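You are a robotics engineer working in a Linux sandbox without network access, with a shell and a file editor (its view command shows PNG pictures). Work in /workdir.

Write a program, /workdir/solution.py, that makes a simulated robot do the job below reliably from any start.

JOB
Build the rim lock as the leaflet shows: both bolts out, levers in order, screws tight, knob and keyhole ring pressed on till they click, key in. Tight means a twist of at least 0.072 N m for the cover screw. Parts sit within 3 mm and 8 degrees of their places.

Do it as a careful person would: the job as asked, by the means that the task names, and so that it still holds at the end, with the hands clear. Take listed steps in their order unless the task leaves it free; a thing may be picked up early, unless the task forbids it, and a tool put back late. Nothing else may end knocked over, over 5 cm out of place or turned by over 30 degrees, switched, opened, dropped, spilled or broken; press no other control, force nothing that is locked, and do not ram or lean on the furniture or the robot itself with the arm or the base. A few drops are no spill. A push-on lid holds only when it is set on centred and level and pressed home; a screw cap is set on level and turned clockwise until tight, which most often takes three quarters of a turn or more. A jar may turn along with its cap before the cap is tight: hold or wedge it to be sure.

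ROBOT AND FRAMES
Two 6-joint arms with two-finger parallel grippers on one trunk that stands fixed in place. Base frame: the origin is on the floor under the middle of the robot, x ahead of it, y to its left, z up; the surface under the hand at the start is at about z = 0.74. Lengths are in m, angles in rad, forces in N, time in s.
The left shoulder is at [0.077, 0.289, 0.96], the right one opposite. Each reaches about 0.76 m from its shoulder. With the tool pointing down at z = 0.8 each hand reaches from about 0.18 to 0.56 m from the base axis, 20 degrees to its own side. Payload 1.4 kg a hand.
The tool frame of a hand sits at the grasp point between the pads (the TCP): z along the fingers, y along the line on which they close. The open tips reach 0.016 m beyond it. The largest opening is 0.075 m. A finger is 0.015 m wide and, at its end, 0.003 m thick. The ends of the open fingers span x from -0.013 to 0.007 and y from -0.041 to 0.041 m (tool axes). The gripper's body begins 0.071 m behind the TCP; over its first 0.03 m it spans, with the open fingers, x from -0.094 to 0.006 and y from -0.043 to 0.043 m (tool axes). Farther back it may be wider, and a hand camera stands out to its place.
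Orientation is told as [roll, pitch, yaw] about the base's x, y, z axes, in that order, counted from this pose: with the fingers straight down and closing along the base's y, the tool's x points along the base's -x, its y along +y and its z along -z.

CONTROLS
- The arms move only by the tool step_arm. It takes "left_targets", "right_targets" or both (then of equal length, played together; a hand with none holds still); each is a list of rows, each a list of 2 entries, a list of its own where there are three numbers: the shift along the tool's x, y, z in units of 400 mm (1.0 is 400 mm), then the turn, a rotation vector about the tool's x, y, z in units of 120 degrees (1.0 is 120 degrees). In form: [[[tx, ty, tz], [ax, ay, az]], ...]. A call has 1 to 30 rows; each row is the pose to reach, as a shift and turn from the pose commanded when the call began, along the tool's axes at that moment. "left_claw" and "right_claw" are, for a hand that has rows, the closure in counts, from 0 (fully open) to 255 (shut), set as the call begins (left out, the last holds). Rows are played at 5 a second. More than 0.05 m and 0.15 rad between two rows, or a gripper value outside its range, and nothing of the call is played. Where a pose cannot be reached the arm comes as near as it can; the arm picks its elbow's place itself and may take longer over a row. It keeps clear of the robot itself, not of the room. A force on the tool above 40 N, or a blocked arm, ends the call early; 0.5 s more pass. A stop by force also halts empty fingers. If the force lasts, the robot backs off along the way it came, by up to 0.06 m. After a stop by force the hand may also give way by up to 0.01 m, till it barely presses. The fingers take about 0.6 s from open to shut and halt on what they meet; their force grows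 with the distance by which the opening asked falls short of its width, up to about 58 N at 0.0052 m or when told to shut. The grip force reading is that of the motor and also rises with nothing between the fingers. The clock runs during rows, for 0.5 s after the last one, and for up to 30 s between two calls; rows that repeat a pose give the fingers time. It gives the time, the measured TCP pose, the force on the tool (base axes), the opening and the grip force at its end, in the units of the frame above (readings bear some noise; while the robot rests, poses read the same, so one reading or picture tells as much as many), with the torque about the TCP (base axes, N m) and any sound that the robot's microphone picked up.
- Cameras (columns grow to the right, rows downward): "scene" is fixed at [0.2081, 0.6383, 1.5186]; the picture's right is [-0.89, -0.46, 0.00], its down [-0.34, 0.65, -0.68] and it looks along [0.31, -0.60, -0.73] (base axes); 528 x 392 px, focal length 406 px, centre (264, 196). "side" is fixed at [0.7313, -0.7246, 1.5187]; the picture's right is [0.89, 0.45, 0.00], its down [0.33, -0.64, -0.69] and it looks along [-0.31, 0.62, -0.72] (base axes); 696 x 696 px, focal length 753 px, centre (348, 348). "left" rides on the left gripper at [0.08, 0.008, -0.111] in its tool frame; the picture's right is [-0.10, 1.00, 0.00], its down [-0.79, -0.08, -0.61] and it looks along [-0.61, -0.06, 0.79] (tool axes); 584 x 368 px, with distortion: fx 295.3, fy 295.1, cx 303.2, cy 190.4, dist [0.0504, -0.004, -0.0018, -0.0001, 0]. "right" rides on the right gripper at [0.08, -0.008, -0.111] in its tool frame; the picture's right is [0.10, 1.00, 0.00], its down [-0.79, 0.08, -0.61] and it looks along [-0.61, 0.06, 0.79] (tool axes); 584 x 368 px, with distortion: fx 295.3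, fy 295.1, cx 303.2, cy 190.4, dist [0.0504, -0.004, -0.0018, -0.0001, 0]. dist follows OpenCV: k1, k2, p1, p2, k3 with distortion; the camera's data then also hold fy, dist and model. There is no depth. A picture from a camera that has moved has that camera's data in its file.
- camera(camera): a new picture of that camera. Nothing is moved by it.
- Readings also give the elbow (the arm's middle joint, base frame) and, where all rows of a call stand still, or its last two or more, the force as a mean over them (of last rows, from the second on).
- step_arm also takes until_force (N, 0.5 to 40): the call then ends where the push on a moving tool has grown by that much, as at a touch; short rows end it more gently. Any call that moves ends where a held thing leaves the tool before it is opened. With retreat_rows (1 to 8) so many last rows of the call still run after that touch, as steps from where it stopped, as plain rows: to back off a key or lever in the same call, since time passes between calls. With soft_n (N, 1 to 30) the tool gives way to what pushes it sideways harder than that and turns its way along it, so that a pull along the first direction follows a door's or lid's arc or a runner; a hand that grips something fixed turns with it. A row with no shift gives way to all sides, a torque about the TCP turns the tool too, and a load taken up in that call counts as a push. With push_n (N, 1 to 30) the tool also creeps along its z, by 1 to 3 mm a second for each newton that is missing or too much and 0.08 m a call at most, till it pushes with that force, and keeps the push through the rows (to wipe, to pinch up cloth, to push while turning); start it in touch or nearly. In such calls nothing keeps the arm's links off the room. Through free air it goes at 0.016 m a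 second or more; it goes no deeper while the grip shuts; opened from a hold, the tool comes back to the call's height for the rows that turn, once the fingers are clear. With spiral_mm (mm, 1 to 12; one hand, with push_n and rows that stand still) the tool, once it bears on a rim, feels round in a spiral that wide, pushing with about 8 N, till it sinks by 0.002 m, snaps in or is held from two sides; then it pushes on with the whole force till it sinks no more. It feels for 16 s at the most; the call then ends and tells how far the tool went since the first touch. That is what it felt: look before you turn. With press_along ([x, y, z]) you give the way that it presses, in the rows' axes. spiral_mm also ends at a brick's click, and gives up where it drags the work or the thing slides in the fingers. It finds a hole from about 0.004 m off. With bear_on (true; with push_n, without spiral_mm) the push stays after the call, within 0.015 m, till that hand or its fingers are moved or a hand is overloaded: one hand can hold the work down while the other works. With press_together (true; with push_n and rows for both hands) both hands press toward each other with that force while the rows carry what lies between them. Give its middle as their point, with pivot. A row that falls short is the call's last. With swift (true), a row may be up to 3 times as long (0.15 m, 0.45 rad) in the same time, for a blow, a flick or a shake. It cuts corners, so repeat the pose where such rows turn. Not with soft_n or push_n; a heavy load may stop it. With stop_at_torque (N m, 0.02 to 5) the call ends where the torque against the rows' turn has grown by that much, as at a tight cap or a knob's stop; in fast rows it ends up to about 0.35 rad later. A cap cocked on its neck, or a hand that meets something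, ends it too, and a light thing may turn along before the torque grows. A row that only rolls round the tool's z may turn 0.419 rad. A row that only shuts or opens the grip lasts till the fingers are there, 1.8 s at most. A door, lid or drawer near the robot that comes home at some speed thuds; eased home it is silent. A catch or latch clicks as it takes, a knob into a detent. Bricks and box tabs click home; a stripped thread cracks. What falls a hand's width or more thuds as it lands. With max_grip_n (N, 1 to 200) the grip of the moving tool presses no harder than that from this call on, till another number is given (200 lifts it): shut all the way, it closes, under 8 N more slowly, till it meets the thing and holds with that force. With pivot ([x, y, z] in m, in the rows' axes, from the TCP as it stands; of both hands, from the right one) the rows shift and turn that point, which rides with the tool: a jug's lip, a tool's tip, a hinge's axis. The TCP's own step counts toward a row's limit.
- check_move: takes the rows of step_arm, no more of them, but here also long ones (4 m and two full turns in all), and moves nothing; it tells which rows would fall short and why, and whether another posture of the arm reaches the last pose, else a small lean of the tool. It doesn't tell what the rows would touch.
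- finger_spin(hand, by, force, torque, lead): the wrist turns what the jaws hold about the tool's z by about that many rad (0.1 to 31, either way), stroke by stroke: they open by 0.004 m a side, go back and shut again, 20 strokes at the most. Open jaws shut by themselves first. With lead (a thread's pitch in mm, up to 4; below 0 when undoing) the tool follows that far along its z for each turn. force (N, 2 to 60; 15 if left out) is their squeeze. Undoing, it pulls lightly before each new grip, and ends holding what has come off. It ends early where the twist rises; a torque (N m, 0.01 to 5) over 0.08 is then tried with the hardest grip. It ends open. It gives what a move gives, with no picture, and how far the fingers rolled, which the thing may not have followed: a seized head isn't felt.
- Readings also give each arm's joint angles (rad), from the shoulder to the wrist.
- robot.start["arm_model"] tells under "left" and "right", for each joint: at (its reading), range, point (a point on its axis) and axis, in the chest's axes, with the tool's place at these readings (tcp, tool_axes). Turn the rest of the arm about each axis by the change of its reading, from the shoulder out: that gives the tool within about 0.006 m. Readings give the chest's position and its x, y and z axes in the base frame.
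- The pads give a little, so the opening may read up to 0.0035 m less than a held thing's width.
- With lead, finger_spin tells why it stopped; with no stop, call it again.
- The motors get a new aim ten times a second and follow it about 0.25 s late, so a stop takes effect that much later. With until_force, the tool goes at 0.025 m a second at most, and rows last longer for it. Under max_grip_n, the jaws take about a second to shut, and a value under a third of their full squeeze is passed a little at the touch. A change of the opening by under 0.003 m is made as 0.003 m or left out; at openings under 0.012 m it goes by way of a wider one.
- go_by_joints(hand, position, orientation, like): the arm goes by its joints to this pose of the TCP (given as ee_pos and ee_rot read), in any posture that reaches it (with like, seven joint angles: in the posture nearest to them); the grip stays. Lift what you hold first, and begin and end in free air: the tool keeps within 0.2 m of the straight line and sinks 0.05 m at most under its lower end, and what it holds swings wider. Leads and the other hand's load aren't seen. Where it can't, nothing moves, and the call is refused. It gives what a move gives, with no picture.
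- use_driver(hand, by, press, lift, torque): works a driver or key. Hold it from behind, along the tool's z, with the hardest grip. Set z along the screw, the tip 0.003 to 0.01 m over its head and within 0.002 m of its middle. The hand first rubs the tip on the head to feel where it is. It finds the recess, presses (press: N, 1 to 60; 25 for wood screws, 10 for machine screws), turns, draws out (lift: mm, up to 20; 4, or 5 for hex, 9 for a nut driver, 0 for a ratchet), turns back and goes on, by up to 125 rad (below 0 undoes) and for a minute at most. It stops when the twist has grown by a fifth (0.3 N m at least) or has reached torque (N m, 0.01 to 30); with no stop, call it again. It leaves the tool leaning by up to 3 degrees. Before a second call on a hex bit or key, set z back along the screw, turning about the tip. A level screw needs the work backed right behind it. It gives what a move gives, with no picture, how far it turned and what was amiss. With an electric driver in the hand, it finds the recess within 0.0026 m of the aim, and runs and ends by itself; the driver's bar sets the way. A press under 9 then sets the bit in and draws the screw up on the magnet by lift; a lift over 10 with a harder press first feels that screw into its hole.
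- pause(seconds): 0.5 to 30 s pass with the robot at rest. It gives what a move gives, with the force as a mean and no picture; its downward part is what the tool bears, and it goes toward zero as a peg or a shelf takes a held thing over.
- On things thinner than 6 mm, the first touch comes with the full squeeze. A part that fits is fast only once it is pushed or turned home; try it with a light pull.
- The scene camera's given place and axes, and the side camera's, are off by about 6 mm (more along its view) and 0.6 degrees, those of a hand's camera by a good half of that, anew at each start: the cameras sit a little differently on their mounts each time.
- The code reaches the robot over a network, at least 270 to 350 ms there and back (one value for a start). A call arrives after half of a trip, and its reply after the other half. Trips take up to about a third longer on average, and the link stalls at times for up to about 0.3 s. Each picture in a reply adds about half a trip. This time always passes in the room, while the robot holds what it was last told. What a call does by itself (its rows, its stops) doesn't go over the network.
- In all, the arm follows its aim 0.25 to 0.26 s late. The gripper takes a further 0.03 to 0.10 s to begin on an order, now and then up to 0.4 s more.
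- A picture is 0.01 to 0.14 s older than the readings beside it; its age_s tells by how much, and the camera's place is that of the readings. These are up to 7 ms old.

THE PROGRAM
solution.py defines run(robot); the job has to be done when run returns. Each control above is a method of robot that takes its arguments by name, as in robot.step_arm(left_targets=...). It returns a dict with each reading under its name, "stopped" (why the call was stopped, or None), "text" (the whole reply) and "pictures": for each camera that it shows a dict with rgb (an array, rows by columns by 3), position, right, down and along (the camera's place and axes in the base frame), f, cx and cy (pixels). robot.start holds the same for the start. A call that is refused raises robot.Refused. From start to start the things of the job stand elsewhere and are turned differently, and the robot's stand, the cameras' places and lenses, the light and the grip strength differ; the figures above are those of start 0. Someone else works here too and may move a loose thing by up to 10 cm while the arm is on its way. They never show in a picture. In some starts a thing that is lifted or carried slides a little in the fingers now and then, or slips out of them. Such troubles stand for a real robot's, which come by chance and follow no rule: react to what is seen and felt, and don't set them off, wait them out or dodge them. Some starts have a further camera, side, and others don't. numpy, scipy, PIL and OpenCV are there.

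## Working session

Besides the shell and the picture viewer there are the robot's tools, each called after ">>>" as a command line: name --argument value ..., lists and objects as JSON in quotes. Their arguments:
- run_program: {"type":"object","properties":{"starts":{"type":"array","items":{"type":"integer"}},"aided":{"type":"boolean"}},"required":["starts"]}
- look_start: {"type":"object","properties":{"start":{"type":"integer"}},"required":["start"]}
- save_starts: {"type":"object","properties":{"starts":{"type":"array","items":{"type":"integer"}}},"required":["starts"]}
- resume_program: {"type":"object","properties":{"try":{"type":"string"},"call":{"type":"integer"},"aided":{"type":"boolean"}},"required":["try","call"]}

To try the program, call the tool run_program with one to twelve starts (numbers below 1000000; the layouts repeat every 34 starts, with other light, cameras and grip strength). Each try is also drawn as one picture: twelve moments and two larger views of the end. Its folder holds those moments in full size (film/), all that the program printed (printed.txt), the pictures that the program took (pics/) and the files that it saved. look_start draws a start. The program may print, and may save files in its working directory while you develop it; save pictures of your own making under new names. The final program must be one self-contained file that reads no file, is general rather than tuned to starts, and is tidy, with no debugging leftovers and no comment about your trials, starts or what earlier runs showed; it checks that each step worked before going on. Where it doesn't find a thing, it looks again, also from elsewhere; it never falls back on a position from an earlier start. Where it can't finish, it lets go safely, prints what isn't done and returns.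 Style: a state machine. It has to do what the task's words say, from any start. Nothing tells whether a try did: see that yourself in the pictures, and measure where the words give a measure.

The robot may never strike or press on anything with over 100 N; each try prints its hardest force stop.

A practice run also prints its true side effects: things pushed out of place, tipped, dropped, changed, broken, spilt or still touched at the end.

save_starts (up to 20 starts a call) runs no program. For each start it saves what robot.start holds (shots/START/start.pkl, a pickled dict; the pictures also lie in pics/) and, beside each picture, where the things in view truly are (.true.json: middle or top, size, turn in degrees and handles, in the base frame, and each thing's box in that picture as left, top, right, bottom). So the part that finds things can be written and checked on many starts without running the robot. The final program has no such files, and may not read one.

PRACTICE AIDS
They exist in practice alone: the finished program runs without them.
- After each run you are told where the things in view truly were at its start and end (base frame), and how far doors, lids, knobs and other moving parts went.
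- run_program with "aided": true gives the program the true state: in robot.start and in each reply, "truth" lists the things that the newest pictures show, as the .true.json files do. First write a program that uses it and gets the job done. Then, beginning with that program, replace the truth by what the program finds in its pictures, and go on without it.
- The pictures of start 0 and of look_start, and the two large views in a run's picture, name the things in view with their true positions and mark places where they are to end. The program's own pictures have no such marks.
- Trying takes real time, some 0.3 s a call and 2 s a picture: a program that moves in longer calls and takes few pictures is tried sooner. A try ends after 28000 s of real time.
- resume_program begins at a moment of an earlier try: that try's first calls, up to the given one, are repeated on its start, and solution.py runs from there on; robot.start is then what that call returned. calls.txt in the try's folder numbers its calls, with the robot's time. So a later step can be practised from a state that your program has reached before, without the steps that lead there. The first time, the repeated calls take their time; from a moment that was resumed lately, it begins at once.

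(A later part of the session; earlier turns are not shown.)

>>> run_program --starts '[146,147,148,149,150,151,152,153,154,155,156,157]'

```text
start 146: the program ran to its end; ended at 3431 s after 1279 calls; force stops 0; side effects: none; picture: runs/054_start146/film.png
truly, at the start (base frame, m): brass deadbolt middle [0.282, 0.01, 0.749], turned 112.0 degrees; red lock lever middle [0.553, 0.09, 0.755], turned -90.0 degrees; yellow lock lever middle [0.379, 0.09, 0.755], turned -90.0 degrees; green lock lever middle [0.611, 0.09, 0.755], turned -90.0 degrees; blue lock lever middle [0.495, 0.09, 0.755], turned -90.0 degrees; white lock lever middle [0.437, 0.09, 0.755], turned -90.0 degrees; bevelled brass bolt middle [0.361, -0.098, 0.748], turned -80.0 degrees; latch spring middle [0.635, -0.208, 0.746], turned 157.0 degrees; brass follower middle [0.648, -0.388, 0.749], turned 107.0 degrees; black lock cover middle [0.544, -0.272, 0.761], turned -22.0 degrees; square spindle middle [0.55, 0.277, 0.771], turned -85.0 degrees; brass knob rose middle [0.407, 0.416, 0.744], turned 170.0 degrees; long bit key middle [0.299, 0.225, 0.743], turned -7.0 degrees; cover screw middle [0.391, 0.196, 0.744], turned 31.0 degrees; cover screw middle [0.717, 0.178, 0.744], turned -106.0 degrees; white china knob middle [0.473, 0.23, 0.764], turned -73.0 degrees
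truly, at the end (base frame, m): brass deadbolt middle [0.453, -0.069, 0.761], turned -90.0 degrees; red lock lever middle [0.453, -0.09, 0.756], turned -90.0 degrees; yellow lock lever middle [0.453, -0.09, 0.759], turned -90.0 degrees; green lock lever middle [0.453, -0.09, 0.762], turned -91.0 degrees; blue lock lever middle [0.453, -0.091, 0.765], turned -90.0 degrees; white lock lever middle [0.453, -0.091, 0.768], turned -90.0 degrees; bevelled brass bolt middle [0.503, -0.082, 0.76], turned -90.0 degrees; latch spring middle [0.503, -0.06, 0.762], turned -93.0 degrees; brass follower middle [0.493, -0.145, 0.761], turned -90.0 degrees; black lock cover middle [0.465, -0.1, 0.778], turned -90.0 degrees; square spindle middle [0.482, -0.145, 0.779], turned -180.0 degrees; brass knob rose middle [0.482, -0.145, 0.778], turned 57.0 degrees; long bit key middle [0.428, -0.092, 0.795], turned -90.0 degrees; cover screw middle [0.422, -0.042, 0.769], turned 98.0 degrees; cover screw middle [0.435, -0.16, 0.769], turned 148.0 degrees; white china knob middle [0.482, -0.145, 0.81], turned -75.0 degrees
solution.py:3057: RuntimeWarning: invalid value encountered in arccos
  p = job.plan; tilt = lambda T: '%.0f°' % np.degrees(np.arccos(-T[2, 2]))
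calls 1279 sim 3431 real 6473 fitted 17

start 147: the program ran to its end; ended at 2931 s after 1110 calls; force stops 0; side effects: none; picture: runs/054_start147/film.png
truly, at the start (base frame, m): brass deadbolt middle [0.282, 0.068, 0.749], turned 103.0 degrees; red lock lever middle [0.57, 0.043, 0.755], turned -87.0 degrees; yellow lock lever middle [0.397, 0.033, 0.755], turned -87.0 degrees; green lock lever middle [0.628, 0.046, 0.755], turned -87.0 degrees; blue lock lever middle [0.512, 0.04, 0.755], turned -87.0 degrees; white lock lever middle [0.454, 0.036, 0.755], turned -87.0 degrees; bevelled brass bolt middle [0.302, -0.399, 0.748], turned 106.0 degrees; latch spring middle [0.323, -0.16, 0.746], turned 66.0 degrees; brass follower middle [0.321, -0.273, 0.749], turned 15.0 degrees; black lock cover middle [0.567, -0.381, 0.761], turned -93.0 degrees; square spindle middle [0.445, 0.199, 0.771], turned -84.0 degrees; brass knob rose middle [0.717, 0.212, 0.744], turned 21.0 degrees; long bit key middle [0.606, -0.264, 0.743], turned -90.0 degrees; cover screw middle [0.632, 0.177, 0.744], turned 57.0 degrees; cover screw middle [0.385, 0.204, 0.743], turned 152.0 degrees; white china knob middle [0.331, 0.191, 0.764], turned -61.0 degrees
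truly, at the end (base frame, m): brass deadbolt middle [0.454, -0.119, 0.761], turned -90.0 degrees; red lock lever middle [0.453, -0.14, 0.756], turned -90.0 degrees; green lock lever middle [0.453, -0.14, 0.762], turned -89.0 degrees; blue lock lever middle [0.454, -0.14, 0.765], turned -90.0 degrees; bevelled brass bolt middle [0.503, -0.133, 0.76], turned -91.0 degrees; latch spring middle [0.502, -0.11, 0.762], turned 90.0 degrees; brass follower middle [0.494, -0.193, 0.761], turned -88.0 degrees; black lock cover middle [0.465, -0.149, 0.778], turned -90.0 degrees; square spindle middle [0.482, -0.194, 0.779], turned -178.0 degrees; brass knob rose middle [0.483, -0.193, 0.778], turned -7.0 degrees; long bit key middle [0.428, -0.141, 0.795], turned -90.0 degrees; cover screw middle [0.435, -0.209, 0.769], turned -154.0 degrees; cover screw middle [0.422, -0.091, 0.769], turned 130.0 degrees; white china knob middle [0.482, -0.194, 0.81], turned -121.0 degrees; brass keyhole ring middle [0.428, -0.141, 0.778], turned -134.0 degrees; screw holder middle [0.44, 0.218, 0.749], turned -84.0 degrees
calls 1110 sim 2930 real 5719 fitted 17

start 148: the program ran to its end; ended at 4008 s after 1589 calls; force stops 0; side effects: none; picture: runs/054_start148/film.png
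truly, at the start (base frame, m): brass deadbolt middle [0.33, -0.192, 0.749], turned -112.0 degrees; red lock lever middle [0.578, -0.023, 0.755], turned -94.0 degrees; yellow lock lever middle [0.404, -0.012, 0.755], turned -94.0 degrees; green lock lever middle [0.636, -0.026, 0.755], turned -94.0 degrees; blue lock lever middle [0.52, -0.019, 0.755], turned -94.0 degrees; white lock lever middle [0.462, -0.016, 0.755], turned -94.0 degrees; bevelled brass bolt middle [0.399, -0.341, 0.748], turned 92.0 degrees; latch spring middle [0.479, -0.314, 0.746], turned 95.0 degrees; brass follower middle [0.448, -0.42, 0.749], turned -170.0 degrees; black lock cover middle [0.538, -0.406, 0.757], turned -89.0 degrees; square spindle middle [0.653, 0.149, 0.771], turned -102.0 degrees; brass knob rose middle [0.62, -0.185, 0.744], turned 6.0 degrees; long bit key middle [0.655, 0.063, 0.743], turned 95.0 degrees; cover screw middle [0.437, 0.106, 0.744], turned 121.0 degrees; cover screw middle [0.35, 0.053, 0.744], turned -65.0 degrees; white china knob middle [0.545, 0.316, 0.764], turned -58.0 degrees
truly, at the end (base frame, m): brass deadbolt middle [0.503, -0.169, 0.761], turned -90.0 degrees; red lock lever middle [0.503, -0.191, 0.756], turned -90.0 degrees; yellow lock lever middle [0.503, -0.19, 0.759], turned -90.0 degrees; green lock lever middle [0.503, -0.19, 0.762], turned -90.0 degrees; blue lock lever middle [0.503, -0.19, 0.765], turned -90.0 degrees; white lock lever middle [0.504, -0.191, 0.768], turned -91.0 degrees; bevelled brass bolt middle [0.553, -0.184, 0.76], turned -90.0 degrees; latch spring middle [0.553, -0.16, 0.762], turned -90.0 degrees; brass follower middle [0.544, -0.243, 0.761], turned -89.0 degrees; black lock cover middle [0.515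, -0.199, 0.778], turned -90.0 degrees; square spindle middle [0.533, -0.243, 0.779], turned 1.0 degrees; brass knob rose middle [0.533, -0.243, 0.778], turned -19.0 degrees; long bit key middle [0.478, -0.191, 0.795], turned -91.0 degrees; cover screw middle [0.485, -0.26, 0.769], turned 84.0 degrees; cover screw middle [0.472, -0.142, 0.769], turned -28.0 degrees; white china knob middle [0.533, -0.243, 0.81], turned -160.0 degrees
fit: stopped in row 11 (right hand): the held thing left the tool; the commanded pose is now the measured one
screw_down: the second screw is not in its hole
fit: the second screw is not in the fingers as it should be
pick: the rose is not where it was
check: the rose is not seen in its place
press_home: the keyhole ring did not click
hand_over: the key is not in the fingers as it should be
set_down: stopped in row 5 (right hand): the held thing left the tool; the commanded pose is now the measured one
calls 1589 sim 4008 real 6962 fitted 17

start 149: the program ran to its end; ended at 5795 s after 2154 calls; force stops 0; side effects: none; picture: runs/054_start149/film.png
truly, at the start (base frame, m): brass deadbolt middle [0.277, 0.306, 0.749], turned -87.0 degrees; red lock lever middle [0.579, 0.174, 0.755], turned -91.0 degrees; yellow lock lever middle [0.405, 0.177, 0.755], turned -91.0 degrees; green lock lever middle [0.637, 0.173, 0.755], turned -91.0 degrees; blue lock lever middle [0.521, 0.175, 0.755], turned -91.0 degrees; white lock lever middle [0.463, 0.176, 0.755], turned -91.0 degrees; bevelled brass bolt middle [0.336, -0.178, 0.748], turned 111.0 degrees; latch spring middle [0.334, 0.023, 0.746], turned 31.0 degrees; brass follower middle [0.57, -0.026, 0.749], turned -59.0 degrees; black lock cover middle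 [0.508, -0.215, 0.759], turned 73.0 degrees; square spindle middle [0.492, 0.351, 0.771], turned -99.0 degrees; brass knob rose middle [0.293, 0.453, 0.744], turned -115.0 degrees; long bit key middle [0.412, 0.312, 0.743], turned 0.0 degrees; cover screw middle [0.298, 0.085, 0.744], turned 158.0 degrees; white china knob middle [0.636, 0.336, 0.764], turned 168.0 degrees; brass keyhole ring middle [0.419, -0.348, 0.744], turned -150.0 degrees
truly, at the end (base frame, m): brass deadbolt middle [0.453, 0.03, 0.761], turned -90.0 degrees; red lock lever middle [0.453, 0.009, 0.756], turned -90.0 degrees; yellow lock lever middle [0.453, 0.01, 0.759], turned -90.0 degrees; blue lock lever middle [0.453, 0.01, 0.765], turned -90.0 degrees; white lock lever middle [0.453, 0.009, 0.768], turned -90.0 degrees; bevelled brass bolt middle [0.502, 0.019, 0.76], turned -90.0 degrees; brass follower middle [0.493, -0.044, 0.761], turned -89.0 degrees; black lock cover middle [0.466, 0.0, 0.778], turned -90.0 degrees; square spindle middle [0.492, 0.351, 0.771], turned -99.0 degrees; brass knob rose middle [0.293, 0.453, 0.744], turned -115.0 degrees; long bit key middle [0.412, 0.312, 0.743], turned 0.0 degrees; cover screw middle [0.654, 0.51, 0.743], turned 97.0 degrees; white china knob middle [0.636, 0.336, 0.764], turned 168.0 degrees; brass keyhole ring middle [0.419, -0.348, 0.744], turned -150.0 degrees; cross screwdriver middle [0.497, -0.42, 0.755], turned -6.0 degrees; screw holder middle [0.495, 0.371, 0.749], turned -99.0 degrees
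pick: the fingers missed the green lever
pick: the spring is not where it was
pick: the cover is not where it was
pick: the fingers missed the first screw
pick: the fingers missed the first screw
pick: the fingers missed the first screw
pick: the fingers missed the first screw
pick: the fingers missed the first screw
pick: the fingers missed the first screw
pick: the fingers missed the first screw
pick: the fingers missed the first screw
find: the left hand fell short of a pose
pick: the fingers missed the first screw
pick: the fingers missed the first screw
find: the left hand fell short of a pose
pick: the fingers missed the first screw
Not done: first screw, second screw, spindle, rose, keyhole ring, knob, key
calls 2154 sim 5795 real 5394 fitted 10

start 150: the program ran to its end; ended at 2877 s after 1063 calls; force stops 0; side effects: none; picture: runs/054_start150/film.png
truly, at the start (base frame, m): brass deadbolt middle [0.293, 0.008, 0.749], turned 88.0 degrees; red lock lever middle [0.488, 0.149, 0.755], turned -89.0 degrees; yellow lock lever middle [0.314, 0.145, 0.755], turned -89.0 degrees; green lock lever middle [0.546, 0.151, 0.755], turned -89.0 degrees; blue lock lever middle [0.43, 0.148, 0.755], turned -89.0 degrees; white lock lever middle [0.372, 0.146, 0.755], turned -89.0 degrees; bevelled brass bolt middle [0.311, -0.217, 0.748], turned -92.0 degrees; latch spring middle [0.38, -0.221, 0.746], turned 178.0 degrees; brass follower middle [0.595, -0.041, 0.749], turned -171.0 degrees; black lock cover middle [0.283, -0.393, 0.747], turned -107.0 degrees; square spindle middle [0.51, 0.275, 0.771], turned -90.0 degrees; brass knob rose middle [0.618, 0.156, 0.744], turned 3.0 degrees; long bit key middle [0.24, 0.042, 0.743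], turned -121.0 degrees; cover screw middle [0.652, 0.268, 0.743], turned -170.0 degrees; cover screw middle [0.6, 0.298, 0.744], turned 15.0 degrees; white china knob middle [0.458, 0.426, 0.764], turned 163.0 degrees
truly, at the end (base frame, m): brass deadbolt middle [0.403, -0.018, 0.761], turned -90.0 degrees; red lock lever middle [0.405, -0.04, 0.756], turned -92.0 degrees; yellow lock lever middle [0.404, -0.04, 0.759], turned -92.0 degrees; green lock lever middle [0.405, -0.04, 0.762], turned -92.0 degrees; blue lock lever middle [0.405, -0.04, 0.765], turned -92.0 degrees; white lock lever middle [0.403, -0.04, 0.768], turned -91.0 degrees; bevelled brass bolt middle [0.453, -0.033, 0.76], turned -91.0 degrees; latch spring middle [0.452, -0.009, 0.762], turned -90.0 degrees; brass follower middle [0.444, -0.094, 0.761], turned -91.0 degrees; black lock cover middle [0.415, -0.05, 0.778], turned -90.0 degrees; brass knob rose middle [0.434, -0.094, 0.778], turned -43.0 degrees; long bit key middle [0.378, -0.042, 0.795], turned -89.0 degrees; cover screw middle [0.385, -0.109, 0.769], turned -68.0 degrees; cover screw middle [0.372, 0.009, 0.769], turned 42.0 degrees; white china knob middle [0.434, -0.094, 0.81], turned -60.0 degrees; brass keyhole ring middle [0.378, -0.042, 0.778], turned -117.0 degrees
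calls 1063 sim 2877 real 5543 fitted 17

start 151: the program ran to its end; ended at 4941 s after 1705 calls; force stops 0; side effects: none; picture: runs/054_start151/film.png
truly, at the start (base frame, m): brass deadbolt middle [0.296, -0.129, 0.749], turned -112.0 degrees; red lock lever middle [0.49, 0.093, 0.755], turned -91.0 degrees; yellow lock lever middle [0.316, 0.097, 0.755], turned -91.0 degrees; green lock lever middle [0.548, 0.092, 0.755], turned -91.0 degrees; blue lock lever middle [0.432, 0.094, 0.755], turned -91.0 degrees; white lock lever middle [0.374, 0.095, 0.755], turned -91.0 degrees; bevelled brass bolt middle [0.293, -0.321, 0.748], turned 96.0 degrees; latch spring middle [0.302, -0.215, 0.746], turned 168.0 degrees; brass follower middle [0.261, -0.028, 0.749], turned 109.0 degrees; black lock cover middle [0.507, -0.284, 0.76], turned 169.0 degrees; square spindle middle [0.528, 0.261, 0.771], turned -89.0 degrees; brass knob rose middle [0.288, 0.385, 0.744], turned 173.0 degrees; long bit key middle [0.656, 0.237, 0.743], turned 66.0 degrees; cover screw middle [0.398, 0.288, 0.744], turned 31.0 degrees; cover screw middle [0.575, -0.096, 0.744], turned 25.0 degrees; white china knob middle [0.575, 0.418, 0.764], turned -112.0 degrees
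truly, at the end (base frame, m): brass deadbolt middle [0.403, -0.069, 0.761], turned -90.0 degrees; red lock lever middle [0.403, -0.09, 0.756], turned -88.0 degrees; yellow lock lever middle [0.402, -0.09, 0.759], turned -88.0 degrees; green lock lever middle [0.403, -0.09, 0.762], turned -90.0 degrees; blue lock lever middle [0.404, -0.09, 0.765], turned -90.0 degrees; white lock lever middle [0.403, -0.09, 0.768], turned -90.0 degrees; bevelled brass bolt middle [0.453, -0.084, 0.76], turned -91.0 degrees; latch spring middle [0.452, -0.059, 0.762], turned -90.0 degrees; brass follower middle [0.444, -0.145, 0.761], turned -93.0 degrees; black lock cover middle [0.416, -0.1, 0.778], turned -90.0 degrees; brass knob rose middle [0.433, -0.143, 0.778], turned -12.0 degrees; long bit key middle [0.378, -0.092, 0.795], turned -89.0 degrees; cover screw middle [0.372, -0.042, 0.769], turned 28.0 degrees; cover screw middle [0.385, -0.16, 0.769], turned -108.0 degrees; white china knob middle [0.433, -0.145, 0.81], turned -173.0 degrees; brass keyhole ring middle [0.378, -0.092, 0.778], turned -144.0 degrees
pick: the cover is not in the fingers as it should be
screw_down: the first screw would not tighten
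screw_down: something is in the way of the right hand
screw_down: the second screw is not in its hole
fit: the spindle would not go in
fit: a pose is out of the left arm's reach
fit: the rose would not go in
calls 1705 sim 4941 real 10330 fitted 17

start 152: the program ran to its end; ended at 3587 s after 1288 calls; force stops 0; side effects: none; picture: runs/054_start152/film.png
truly, at the start (base frame, m): brass deadbolt middle [0.571, -0.005, 0.749], turned -74.0 degrees; red lock lever middle [0.52, 0.174, 0.755], turned -91.0 degrees; yellow lock lever middle [0.346, 0.176, 0.755], turned -91.0 degrees; green lock lever middle [0.578, 0.173, 0.755], turned -91.0 degrees; blue lock lever middle [0.462, 0.175, 0.755], turned -91.0 degrees; white lock lever middle [0.404, 0.175, 0.755], turned -91.0 degrees; bevelled brass bolt middle [0.278, 0.05, 0.748], turned 100.0 degrees; latch spring middle [0.526, 0.096, 0.746], turned 106.0 degrees; brass follower middle [0.281, -0.082, 0.749], turned 10.0 degrees; black lock cover middle [0.417, -0.271, 0.747], turned -176.0 degrees; square spindle middle [0.415, 0.358, 0.771], turned -93.0 degrees; brass knob rose middle [0.585, 0.46, 0.744], turned -157.0 degrees; long bit key middle [0.521, 0.315, 0.743], turned -7.0 degrees; cover screw middle [0.573, 0.406, 0.744], turned 139.0 degrees; cover screw middle [0.282, 0.253, 0.744], turned 36.0 degrees; white china knob middle [0.251, 0.413, 0.764], turned -26.0 degrees
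truly, at the end (base frame, m): brass deadbolt middle [0.403, 0.031, 0.761], turned -90.0 degrees; red lock lever middle [0.405, 0.01, 0.756], turned -93.0 degrees; yellow lock lever middle [0.405, 0.01, 0.759], turned -93.0 degrees; green lock lever middle [0.404, 0.01, 0.762], turned -90.0 degrees; blue lock lever middle [0.404, 0.009, 0.765], turned -90.0 degrees; white lock lever middle [0.404, 0.01, 0.768], turned -90.0 degrees; bevelled brass bolt middle [0.454, 0.017, 0.76], turned -90.0 degrees; latch spring middle [0.453, 0.04, 0.762], turned 91.0 degrees; brass follower middle [0.445, -0.044, 0.761], turned -88.0 degrees; black lock cover middle [0.416, -0.001, 0.778], turned -90.0 degrees; square spindle middle [0.434, -0.044, 0.779], turned -178.0 degrees; brass knob rose middle [0.434, -0.045, 0.778], turned 145.0 degrees; long bit key middle [0.378, 0.007, 0.795], turned -89.0 degrees; cover screw middle [0.386, -0.06, 0.769], turned 139.0 degrees; cover screw middle [0.372, 0.058, 0.769], turned 11.0 degrees; white china knob middle [0.434, -0.044, 0.81], turned -161.0 degrees
pick: the first screw is not in the fingers as it should be
pick: the second screw is not in the fingers as it should be
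fit: the knob would not go in
calls 1288 sim 3587 real 7428 fitted 17

start 153: the program ran to its end; ended at 4303 s after 1656 calls; force stops 0; side effects: none; picture: runs/054_start153/film.png
truly, at the start (base frame, m): brass deadbolt middle [0.234, 0.178, 0.749], turned -83.0 degrees; red lock lever middle [0.479, 0.041, 0.755], turned -90.0 degrees; yellow lock lever middle [0.305, 0.041, 0.755], turned -90.0 degrees; green lock lever middle [0.537, 0.041, 0.755], turned -90.0 degrees; blue lock lever middle [0.421, 0.041, 0.755], turned -90.0 degrees; white lock lever middle [0.363, 0.041, 0.755], turned -90.0 degrees; bevelled brass bolt middle [0.274, -0.144, 0.748], turned -112.0 degrees; latch spring middle [0.508, -0.218, 0.746], turned -35.0 degrees; brass follower middle [0.526, -0.281, 0.749], turned -173.0 degrees; black lock cover middle [0.441, -0.394, 0.76], turned 20.0 degrees; square spindle middle [0.465, 0.183, 0.771], turned -90.0 degrees; brass knob rose middle [0.473, 0.342, 0.744], turned -81.0 degrees; long bit key middle [0.324, 0.252, 0.743], turned 62.0 degrees; cover screw middle [0.333, 0.166, 0.743], turned 165.0 degrees; cover screw middle [0.608, 0.103, 0.744], turned -127.0 degrees; white china knob middle [0.6, -0.121, 0.764], turned 105.0 degrees
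truly, at the end (base frame, m): brass deadbolt middle [0.403, -0.118, 0.761], turned -90.0 degrees; red lock lever middle [0.403, -0.14, 0.756], turned -89.0 degrees; yellow lock lever middle [0.403, -0.14, 0.759], turned -89.0 degrees; green lock lever middle [0.403, -0.14, 0.762], turned -89.0 degrees; blue lock lever middle [0.404, -0.14, 0.765], turned -92.0 degrees; white lock lever middle [0.403, -0.14, 0.768], turned -90.0 degrees; bevelled brass bolt middle [0.453, -0.13, 0.76], turned -90.0 degrees; brass follower middle [0.444, -0.193, 0.761], turned -89.0 degrees; black lock cover middle [0.415, -0.149, 0.778], turned -90.0 degrees; square spindle middle [0.433, -0.193, 0.779], turned -179.0 degrees; brass knob rose middle [0.433, -0.193, 0.778], turned -110.0 degrees; long bit key middle [0.378, -0.141, 0.795], turned -88.0 degrees; cover screw middle [0.372, -0.092, 0.769], turned 140.0 degrees; cover screw middle [0.385, -0.21, 0.769], turned 144.0 degrees; white china knob middle [0.433, -0.193, 0.81], turned 108.0 degrees; brass keyhole ring middle [0.378, -0.141, 0.778], turned -126.0 degrees
check: the spring is not seen in its place
pick: the first screw is not in the fingers as it should be
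screw_down: the first screw is not in its hole
screw_down: the second screw is not in its hole
press_home: the keyhole ring did not click
calls 1656 sim 4303 real 6554 fitted 17

start 154: the program ran to its end; ended at 3662 s after 1417 calls; force stops 0; side effects: none; picture: runs/054_start154/film.png
truly, at the start (base frame, m): brass deadbolt middle [0.361, -0.162, 0.749], turned -147.0 degrees; red lock lever middle [0.535, -0.012, 0.755], turned -94.0 degrees; yellow lock lever middle [0.361, 0.0, 0.755], turned -94.0 degrees; green lock lever middle [0.593, -0.017, 0.755], turned -94.0 degrees; blue lock lever middle [0.477, -0.008, 0.755], turned -94.0 degrees; white lock lever middle [0.419, -0.004, 0.755], turned -94.0 degrees; bevelled brass bolt middle [0.349, -0.305, 0.748], turned 70.0 degrees; latch spring middle [0.609, -0.161, 0.746], turned -52.0 degrees; brass follower middle [0.339, -0.423, 0.749], turned 126.0 degrees; black lock cover middle [0.542, -0.403, 0.761], turned -83.0 degrees; square spindle middle [0.61, 0.125, 0.771], turned -90.0 degrees; brass knob rose middle [0.52, 0.173, 0.744], turned 180.0 degrees; long bit key middle [0.69, 0.109, 0.743], turned -33.0 degrees; cover screw middle [0.428, 0.083, 0.744], turned -178.0 degrees; cover screw middle [0.478, -0.095, 0.747], turned 35.0 degrees; white china knob middle [0.567, 0.34, 0.764], turned -110.0 degrees
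truly, at the end (base frame, m): brass deadbolt middle [0.503, -0.169, 0.761], turned -89.0 degrees; red lock lever middle [0.504, -0.191, 0.756], turned -90.0 degrees; yellow lock lever middle [0.504, -0.19, 0.759], turned -90.0 degrees; green lock lever middle [0.504, -0.19, 0.762], turned -90.0 degrees; blue lock lever middle [0.503, -0.19, 0.765], turned -89.0 degrees; white lock lever middle [0.504, -0.19, 0.768], turned -90.0 degrees; bevelled brass bolt middle [0.553, -0.183, 0.76], turned -90.0 degrees; latch spring middle [0.553, -0.158, 0.762], turned -90.0 degrees; brass follower middle [0.544, -0.243, 0.761], turned -91.0 degrees; black lock cover middle [0.516, -0.199, 0.778], turned -90.0 degrees; square spindle middle [0.533, -0.243, 0.779], turned -90.0 degrees; brass knob rose middle [0.533, -0.243, 0.778], turned 147.0 degrees; long bit key middle [0.478, -0.192, 0.795], turned -90.0 degrees; cover screw middle [0.472, -0.141, 0.769], turned -115.0 degrees; white china knob middle [0.533, -0.243, 0.81], turned 25.0 degrees; brass keyhole ring middle [0.478, -0.191, 0.778], turned 61.0 degrees
pick: the fingers missed the green lever
check: the green lever is not seen in its place
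pick: the latch is not where it was
fit: the spring would not go in
hand_over: the fingers missed the key
calls 1417 sim 3661 real 6042 fitted 17

start 155: the program ran to its end; ended at 3188 s after 1226 calls; force stops 0; side effects: none; picture: runs/054_start155/film.png
truly, at the start (base frame, m): brass deadbolt middle [0.256, -0.072, 0.749], turned -103.0 degrees; red lock lever middle [0.503, -0.01, 0.755], turned -90.0 degrees; yellow lock lever middle [0.329, -0.01, 0.755], turned -90.0 degrees; green lock lever middle [0.561, -0.01, 0.755], turned -90.0 degrees; blue lock lever middle [0.445, -0.01, 0.755], turned -90.0 degrees; white lock lever middle [0.387, -0.01, 0.755], turned -90.0 degrees; bevelled brass bolt middle [0.282, -0.308, 0.748], turned 62.0 degrees; latch spring middle [0.506, -0.315, 0.746], turned -176.0 degrees; brass follower middle [0.418, -0.314, 0.75], turned -8.0 degrees; black lock cover middle [0.531, -0.458, 0.761], turned -100.0 degrees; square spindle middle [0.519, 0.116, 0.771], turned -110.0 degrees; brass knob rose middle [0.537, -0.197, 0.744], turned -6.0 degrees; long bit key middle [0.413, 0.337, 0.743], turned -133.0 degrees; cover screw middle [0.586, -0.117, 0.744], turned 99.0 degrees; cover screw middle [0.45, 0.132, 0.744], turned -146.0 degrees; white china knob middle [0.637, 0.118, 0.764], turned 24.0 degrees
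truly, at the end (base frame, m): brass deadbolt middle [0.404, -0.17, 0.761], turned -90.0 degrees; red lock lever middle [0.403, -0.19, 0.756], turned -90.0 degrees; yellow lock lever middle [0.403, -0.19, 0.759], turned -90.0 degrees; green lock lever middle [0.404, -0.19, 0.762], turned -91.0 degrees; blue lock lever middle [0.403, -0.19, 0.765], turned -90.0 degrees; white lock lever middle [0.404, -0.19, 0.768], turned -91.0 degrees; bevelled brass bolt middle [0.453, -0.184, 0.76], turned -91.0 degrees; latch spring middle [0.454, -0.16, 0.762], turned -91.0 degrees; brass follower middle [0.444, -0.244, 0.761], turned -93.0 degrees; black lock cover middle [0.416, -0.2, 0.778], turned -90.0 degrees; brass knob rose middle [0.434, -0.244, 0.778], turned 8.0 degrees; long bit key middle [0.379, -0.191, 0.795], turned -91.0 degrees; cover screw middle [0.385, -0.259, 0.769], turned -131.0 degrees; cover screw middle [0.373, -0.141, 0.769], turned 93.0 degrees; white china knob middle [0.432, -0.244, 0.81], turned -22.0 degrees; brass keyhole ring middle [0.378, -0.191, 0.778], turned -33.0 degrees
pick: the follower is not where it was
fit: the spindle sits badly in the fingers
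hand_over: the left hand fell short of a pose
calls 1226 sim 3188 real 5642 fitted 17

start 156: the program ran to its end; ended at 3226 s after 1183 calls; force stops 0; side effects: none; picture: runs/054_start156/film.png
truly, at the start (base frame, m): brass deadbolt middle [0.224, -0.031, 0.749], turned 118.0 degrees; red lock lever middle [0.453, 0.146, 0.755], turned -89.0 degrees; yellow lock lever middle [0.279, 0.142, 0.755], turned -89.0 degrees; green lock lever middle [0.511, 0.147, 0.755], turned -89.0 degrees; blue lock lever middle [0.395, 0.144, 0.755], turned -89.0 degrees; white lock lever middle [0.337, 0.143, 0.755], turned -89.0 degrees; bevelled brass bolt middle [0.504, -0.006, 0.748], turned 113.0 degrees; latch spring middle [0.37, 0.066, 0.746], turned -53.0 degrees; brass follower middle [0.207, -0.368, 0.749], turned -142.0 degrees; black lock cover middle [0.478, -0.233, 0.76], turned 152.0 degrees; square spindle middle [0.439, 0.274, 0.771], turned -115.0 degrees; brass knob rose middle [0.664, 0.32, 0.744], turned 64.0 degrees; long bit key middle [0.466, 0.38, 0.743], turned -109.0 degrees; cover screw middle [0.302, 0.249, 0.744], turned 163.0 degrees; cover screw middle [0.569, 0.247, 0.743], turned 122.0 degrees; white china knob middle [0.266, 0.34, 0.764], turned -124.0 degrees
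truly, at the end (base frame, m): brass deadbolt middle [0.353, -0.019, 0.761], turned -90.0 degrees; red lock lever middle [0.353, -0.04, 0.756], turned -90.0 degrees; yellow lock lever middle [0.354, -0.04, 0.759], turned -91.0 degrees; green lock lever middle [0.354, -0.04, 0.762], turned -91.0 degrees; blue lock lever middle [0.353, -0.04, 0.765], turned -89.0 degrees; white lock lever middle [0.354, -0.04, 0.768], turned -90.0 degrees; bevelled brass bolt middle [0.404, -0.031, 0.76], turned -89.0 degrees; latch spring middle [0.403, -0.008, 0.762], turned -89.0 degrees; brass follower middle [0.394, -0.094, 0.761], turned -88.0 degrees; black lock cover middle [0.365, -0.05, 0.778], turned -90.0 degrees; square spindle middle [0.383, -0.094, 0.779], turned 180.0 degrees; brass knob rose middle [0.383, -0.094, 0.778], turned 21.0 degrees; long bit key middle [0.329, -0.04, 0.795], turned -90.0 degrees; cover screw middle [0.322, 0.008, 0.769], turned 33.0 degrees; cover screw middle [0.335, -0.11, 0.769], turned 109.0 degrees; white china knob middle [0.383, -0.094, 0.81], turned -18.0 degrees
calls 1183 sim 3226 real 6271 fitted 17

start 157: the program ran to its end; ended at 3660 s after 1351 calls; force stops 0; side effects: none; picture: runs/054_start157/film.png
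truly, at the start (base frame, m): brass deadbolt middle [0.569, -0.226, 0.749], turned -91.0 degrees; red lock lever middle [0.469, -0.052, 0.755], turned -92.0 degrees; yellow lock lever middle [0.295, -0.046, 0.755], turned -92.0 degrees; green lock lever middle [0.527, -0.055, 0.755], turned -92.0 degrees; blue lock lever middle [0.411, -0.05, 0.755], turned -92.0 degrees; white lock lever middle [0.353, -0.048, 0.755], turned -92.0 degrees; bevelled brass bolt middle [0.282, -0.229, 0.748], turned 65.0 degrees; latch spring middle [0.239, -0.419, 0.746], turned -17.0 degrees; brass follower middle [0.326, -0.4, 0.749], turned -48.0 degrees; black lock cover middle [0.553, -0.439, 0.761], turned -87.0 degrees; square spindle middle [0.502, 0.115, 0.771], turned -100.0 degrees; brass knob rose middle [0.415, 0.157, 0.744], turned 60.0 degrees; long bit key middle [0.611, 0.161, 0.743], turned 33.0 degrees; cover screw middle [0.485, 0.263, 0.744], turned -131.0 degrees; cover screw middle [0.323, 0.051, 0.744], turned 133.0 degrees; white china knob middle [0.749, 0.062, 0.764], turned 71.0 degrees
truly, at the end (base frame, m): brass deadbolt middle [0.403, -0.17, 0.761], turned -90.0 degrees; red lock lever middle [0.403, -0.19, 0.756], turned -88.0 degrees; yellow lock lever middle [0.402, -0.191, 0.759], turned -88.0 degrees; green lock lever middle [0.401, -0.191, 0.762], turned -86.0 degrees; blue lock lever middle [0.404, -0.191, 0.765], turned -92.0 degrees; white lock lever middle [0.404, -0.191, 0.768], turned -91.0 degrees; bevelled brass bolt middle [0.453, -0.184, 0.76], turned -91.0 degrees; latch spring middle [0.453, -0.16, 0.762], turned 90.0 degrees; brass follower middle [0.444, -0.244, 0.761], turned -90.0 degrees; black lock cover middle [0.415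, -0.2, 0.778], turned -91.0 degrees; square spindle middle [0.433, -0.244, 0.779], turned -180.0 degrees; brass knob rose middle [0.432, -0.244, 0.778], turned 45.0 degrees; long bit key middle [0.611, 0.161, 0.743], turned 33.0 degrees; cover screw middle [0.385, -0.26, 0.769], turned -123.0 degrees; cover screw middle [0.372, -0.142, 0.769], turned 126.0 degrees; white china knob middle [0.747, 0.038, 0.759], turned 59.0 degrees
pick: the fingers missed the knob
drag: a pose is out of the left arm's reach
Not done: knob, key
calls 1351 sim 3660 real 6674 fitted 15
```

```bash
cd /workdir && cat tools/story.py | head -30; export OMP_NUM_THREADS=1; grep -n "first screw" runs/054_start149/log.txt | grep "==\|SETB" | head -70 | cut -c1-150; grep -n "   plan" runs/054_start149/log.txt | tail -16
```

```text
"""story.py RUN…: per part, the time taken and what happened"""
import sys,re,os
for run in sys.argv[1:]:
    L=open(f'/workdir/runs/{os.path.basename(run)}/log.txt').read().split('\n'); print('##',run); part=None; t0=0; notes=[]; tot={}; last=None
    for l in L:
        m=re.match(r' *(\d+) +([\d.]+) (.*)',l)
        if not m: continue
        c,t,s=int(m[1]),float(m[2]),m[3]
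        if s.startswith('== '):
            st=s.split()[1]; p=s[4+len(st):s.index(' (real')]
            if last: tot[last[0]]=tot.get(last[0],0)+t-last[1]
            last=(st,t)
            if p!=part:
                if notes!=['direct'] and part: print(' ',part,'%.0f s:'%(t-t0),' '.join(notes))
                part,t0,notes=p,t,[]
        elif 'plan ' in s and 'cost' in s: notes.append(re.search(r'(direct|relay|handover|drag)',s)[1])
        elif s.startswith('SETBACK'): notes.append('!%d:%s'%(c,re.sub(r"SETBACK (\w+).*Setback\(.(.*).\)",r'\1:\2',s).replace(' is not ',' not ').replace('the ','').replace(part,'')[:34].replace(' ','_')))
    print(' ',part,'%.0f s:'%(t-t0),' '.join(notes)); print('  ',{k:round(v) for k,v in tot.items() if v>20})
579: 674 1837.8 == choose first screw (real 2427 s, cpu 248 s, 322 MB)
581: 674 1837.8 == pick first screw (real 2428 s, cpu 248 s, 322 MB)
594: 688 1878.4 SETBACK pick first screw Setback('the fingers missed the first screw')
595: 688 1878.4 == recover first screw (real 2452 s, cpu 249 s, 322 MB)
597: 691 1883.3 == find first screw (real 2455 s, cpu 249 s, 322 MB)
604: 699 1906.5 == choose first screw (real 2474 s, cpu 253 s, 322 MB)
606: 699 1906.5 == pick first screw (real 2474 s, cpu 253 s, 322 MB)
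617: 710 1938.3 SETBACK pick first screw Setback('the fingers missed the first screw')
618: 710 1938.3 == recover first screw (real 2493 s, cpu 253 s, 322 MB)
620: 713 1943.0 == find first screw (real 2496 s, cpu 253 s, 322 MB)
627: 721 1965.9 == choose first screw (real 2513 s, cpu 257 s, 322 MB)
629: 721 1965.9 == pick first screw (real 2514 s, cpu 258 s, 322 MB)
640: 732 1997.6 SETBACK pick first screw Setback('the fingers missed the first screw')
641: 732 1997.6 == recover first screw (real 2532 s, cpu 258 s, 322 MB)
643: 735 2002.3 == find first screw (real 2535 s, cpu 258 s, 322 MB)
650: 742 2018.8 == choose first screw (real 2549 s, cpu 261 s, 322 MB)
652: 742 2018.8 == pick first screw (real 2550 s, cpu 262 s, 322 MB)
666: 756 2058.0 SETBACK pick first screw Setback('the fingers missed the first screw')
667: 756 2058.0 == recover first screw (real 2574 s, cpu 262 s, 322 MB)
669: 759 2062.7 == find first screw (real 2577 s, cpu 262 s, 322 MB)
676: 766 2079.1 == choose first screw (real 2591 s, cpu 266 s, 322 MB)
678: 766 2079.1 == pick first screw (real 2592 s, cpu 266 s, 322 MB)
690: 778 2111.7 SETBACK pick first screw Setback('the fingers missed the first screw')
691: 778 2111.7 == recover first screw (real 2613 s, cpu 267 s, 322 MB)
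693: 781 2116.8 == find first screw (real 2617 s, cpu 267 s, 322 MB)
794: 994 2677.4 == choose first screw (real 3049 s, cpu 332 s, 371 MB)
796: 994 2677.4 == pick first screw (real 3050 s, cpu 333 s, 371 MB)
808:1007 2712.9 SETBACK pick first screw Setback('the fingers missed the first screw')
809:1007 2712.9 == recover first screw (real 3073 s, cpu 333 s, 371 MB)
811:1010 2717.5 == find first screw (real 3075 s, cpu 333 s, 371 MB)
818:1018 2737.7 == choose first screw (real 3093 s, cpu 337 s, 371 MB)
820:1018 2737.7 == pick first screw (real 3094 s, cpu 338 s, 371 MB)
831:1029 2767.6 SETBACK pick first screw Setback('the fingers missed the first screw')
832:1029 2767.6 == recover first screw (real 3113 s, cpu 339 s, 371 MB)
834:1032 2772.7 == find first screw (real 3116 s, cpu 339 s, 371 MB)
936:1244 3342.3 == choose first screw (real 3545 s, cpu 406 s, 371 MB)
938:1244 3342.3 == pick first screw (real 3547 s, cpu 407 s, 371 MB)
949:1255 3373.5 SETBACK pick first screw Setback('the fingers missed the first screw')
950:1255 3373.5 == recover first screw (real 3566 s, cpu 408 s, 371 MB)
952:1258 3378.0 == find first screw (real 3571 s, cpu 408 s, 371 MB)
1026:1434 3840.7 SETBACK find first screw Setback('the left hand fell short of a pose')
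1027:1434 3840.7 == recover first screw (real 3917 s, cpu 451 s, 371 MB)
1029:1437 3845.4 == find first screw (real 3920 s, cpu 451 s, 371 MB)
1122:1594 4313.4 == choose first screw (real 4302 s, cpu 534 s, 371 MB)
1124:1594 4313.4 == pick first screw (real 4303 s, cpu 535 s, 371 MB)
1135:1605 4345.1 SETBACK pick first screw Setback('the fingers missed the first screw')
1136:1605 4345.1 == recover first screw (real 4322 s, cpu 535 s, 371 MB)
1138:1608 4349.8 == find first screw (real 4325 s, cpu 535 s, 371 MB)
1239:1827 4931.1 == choose first screw (real 4759 s, cpu 601 s, 371 MB)
1241:1827 4931.1 == pick first screw (real 4760 s, cpu 602 s, 371 MB)
1252:1838 4960.6 SETBACK pick first screw Setback('the fingers missed the first screw')
1253:1838 4960.6 == recover first screw (real 4777 s, cpu 603 s, 371 MB)
1255:1841 4965.2 == find first screw (real 4780 s, cpu 603 s, 371 MB)
1325:1997 5376.3 SETBACK find first screw Setback('the left hand fell short of a pose')
1326:1997 5376.3 == recover first screw (real 5076 s, cpu 642 s, 371 MB)
1327:1997 5376.3 == find first screw (real 5076 s, cpu 642 s, 371 MB)
1408:2139 5755.5 == choose first screw (real 5371 s, cpu 703 s, 371 MB)
1410:2139 5755.5 == pick first screw (real 5373 s, cpu 704 s, 371 MB)
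1421:2150 5785.2 SETBACK pick first screw Setback('the fingers missed the first screw')
1422:2150 5785.2 == give_up first screw (real 5388 s, cpu 704 s, 371 MB)
426: 524 1430.7    plan right cost 2.0 width 17.8 at [583.6 -46.8 749.0] tilt 23° direct
466: 560 1521.2    plan left cost 1.8 width 12 at [350.3 8.3 746.0] tilt 15° direct
483: 577 1569.2    plan left cost 1.8 width 12 at [346.6 11.2 746.0] tilt 15° direct
522: 613 1667.3    plan right cost 6.3 width 23.8 at [514.3 -233.5 758.8] tilt 8° direct
541: 637 1736.1    plan right cost 3.9 width 23.8 at [439.8 -251.3 748.5] tilt 7° direct
580: 674 1837.8    plan left cost 4.2 width 8.8 at [660.0 463.3 744.0] tilt 38° direct
605: 699 1906.5    plan left cost 4.3 width 8.8 at [667.6 465.5 744.0] tilt 38° direct
628: 721 1965.9    plan left cost 5.2 width 8.8 at [672.8 469.8 744.0] tilt 38° direct
651: 742 2018.8    plan left cost 5.0 width 8.8 at [676.6 473.5 744.0] tilt 38° direct
677: 766 2079.1    plan left cost 6.4 width 8.8 at [685.9 491.3 744.0] tilt 47° direct
795: 994 2677.4    plan left cost 7.7 width 8.8 at [684.7 492.0 744.0] tilt 47° direct
819:1018 2737.7    plan left cost 5.6 width 8.8 at [685.2 491.4 744.0] tilt 47° direct
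937:1244 3342.3    plan left cost 6.8 width 8.8 at [686.4 491.6 744.0] tilt 47° direct
1123:1594 4313.4    plan left cost 6.8 width 8.8 at [688.6 491.3 744.0] tilt 47° direct
1240:1827 4931.1    plan left cost 9.3 width 8.8 at [687.7 491.4 744.0] tilt 47° direct
1409:2139 5755.5    plan left cost 10.0 width 8.8 at [687.8 491.0 744.0] tilt 47° direct
```

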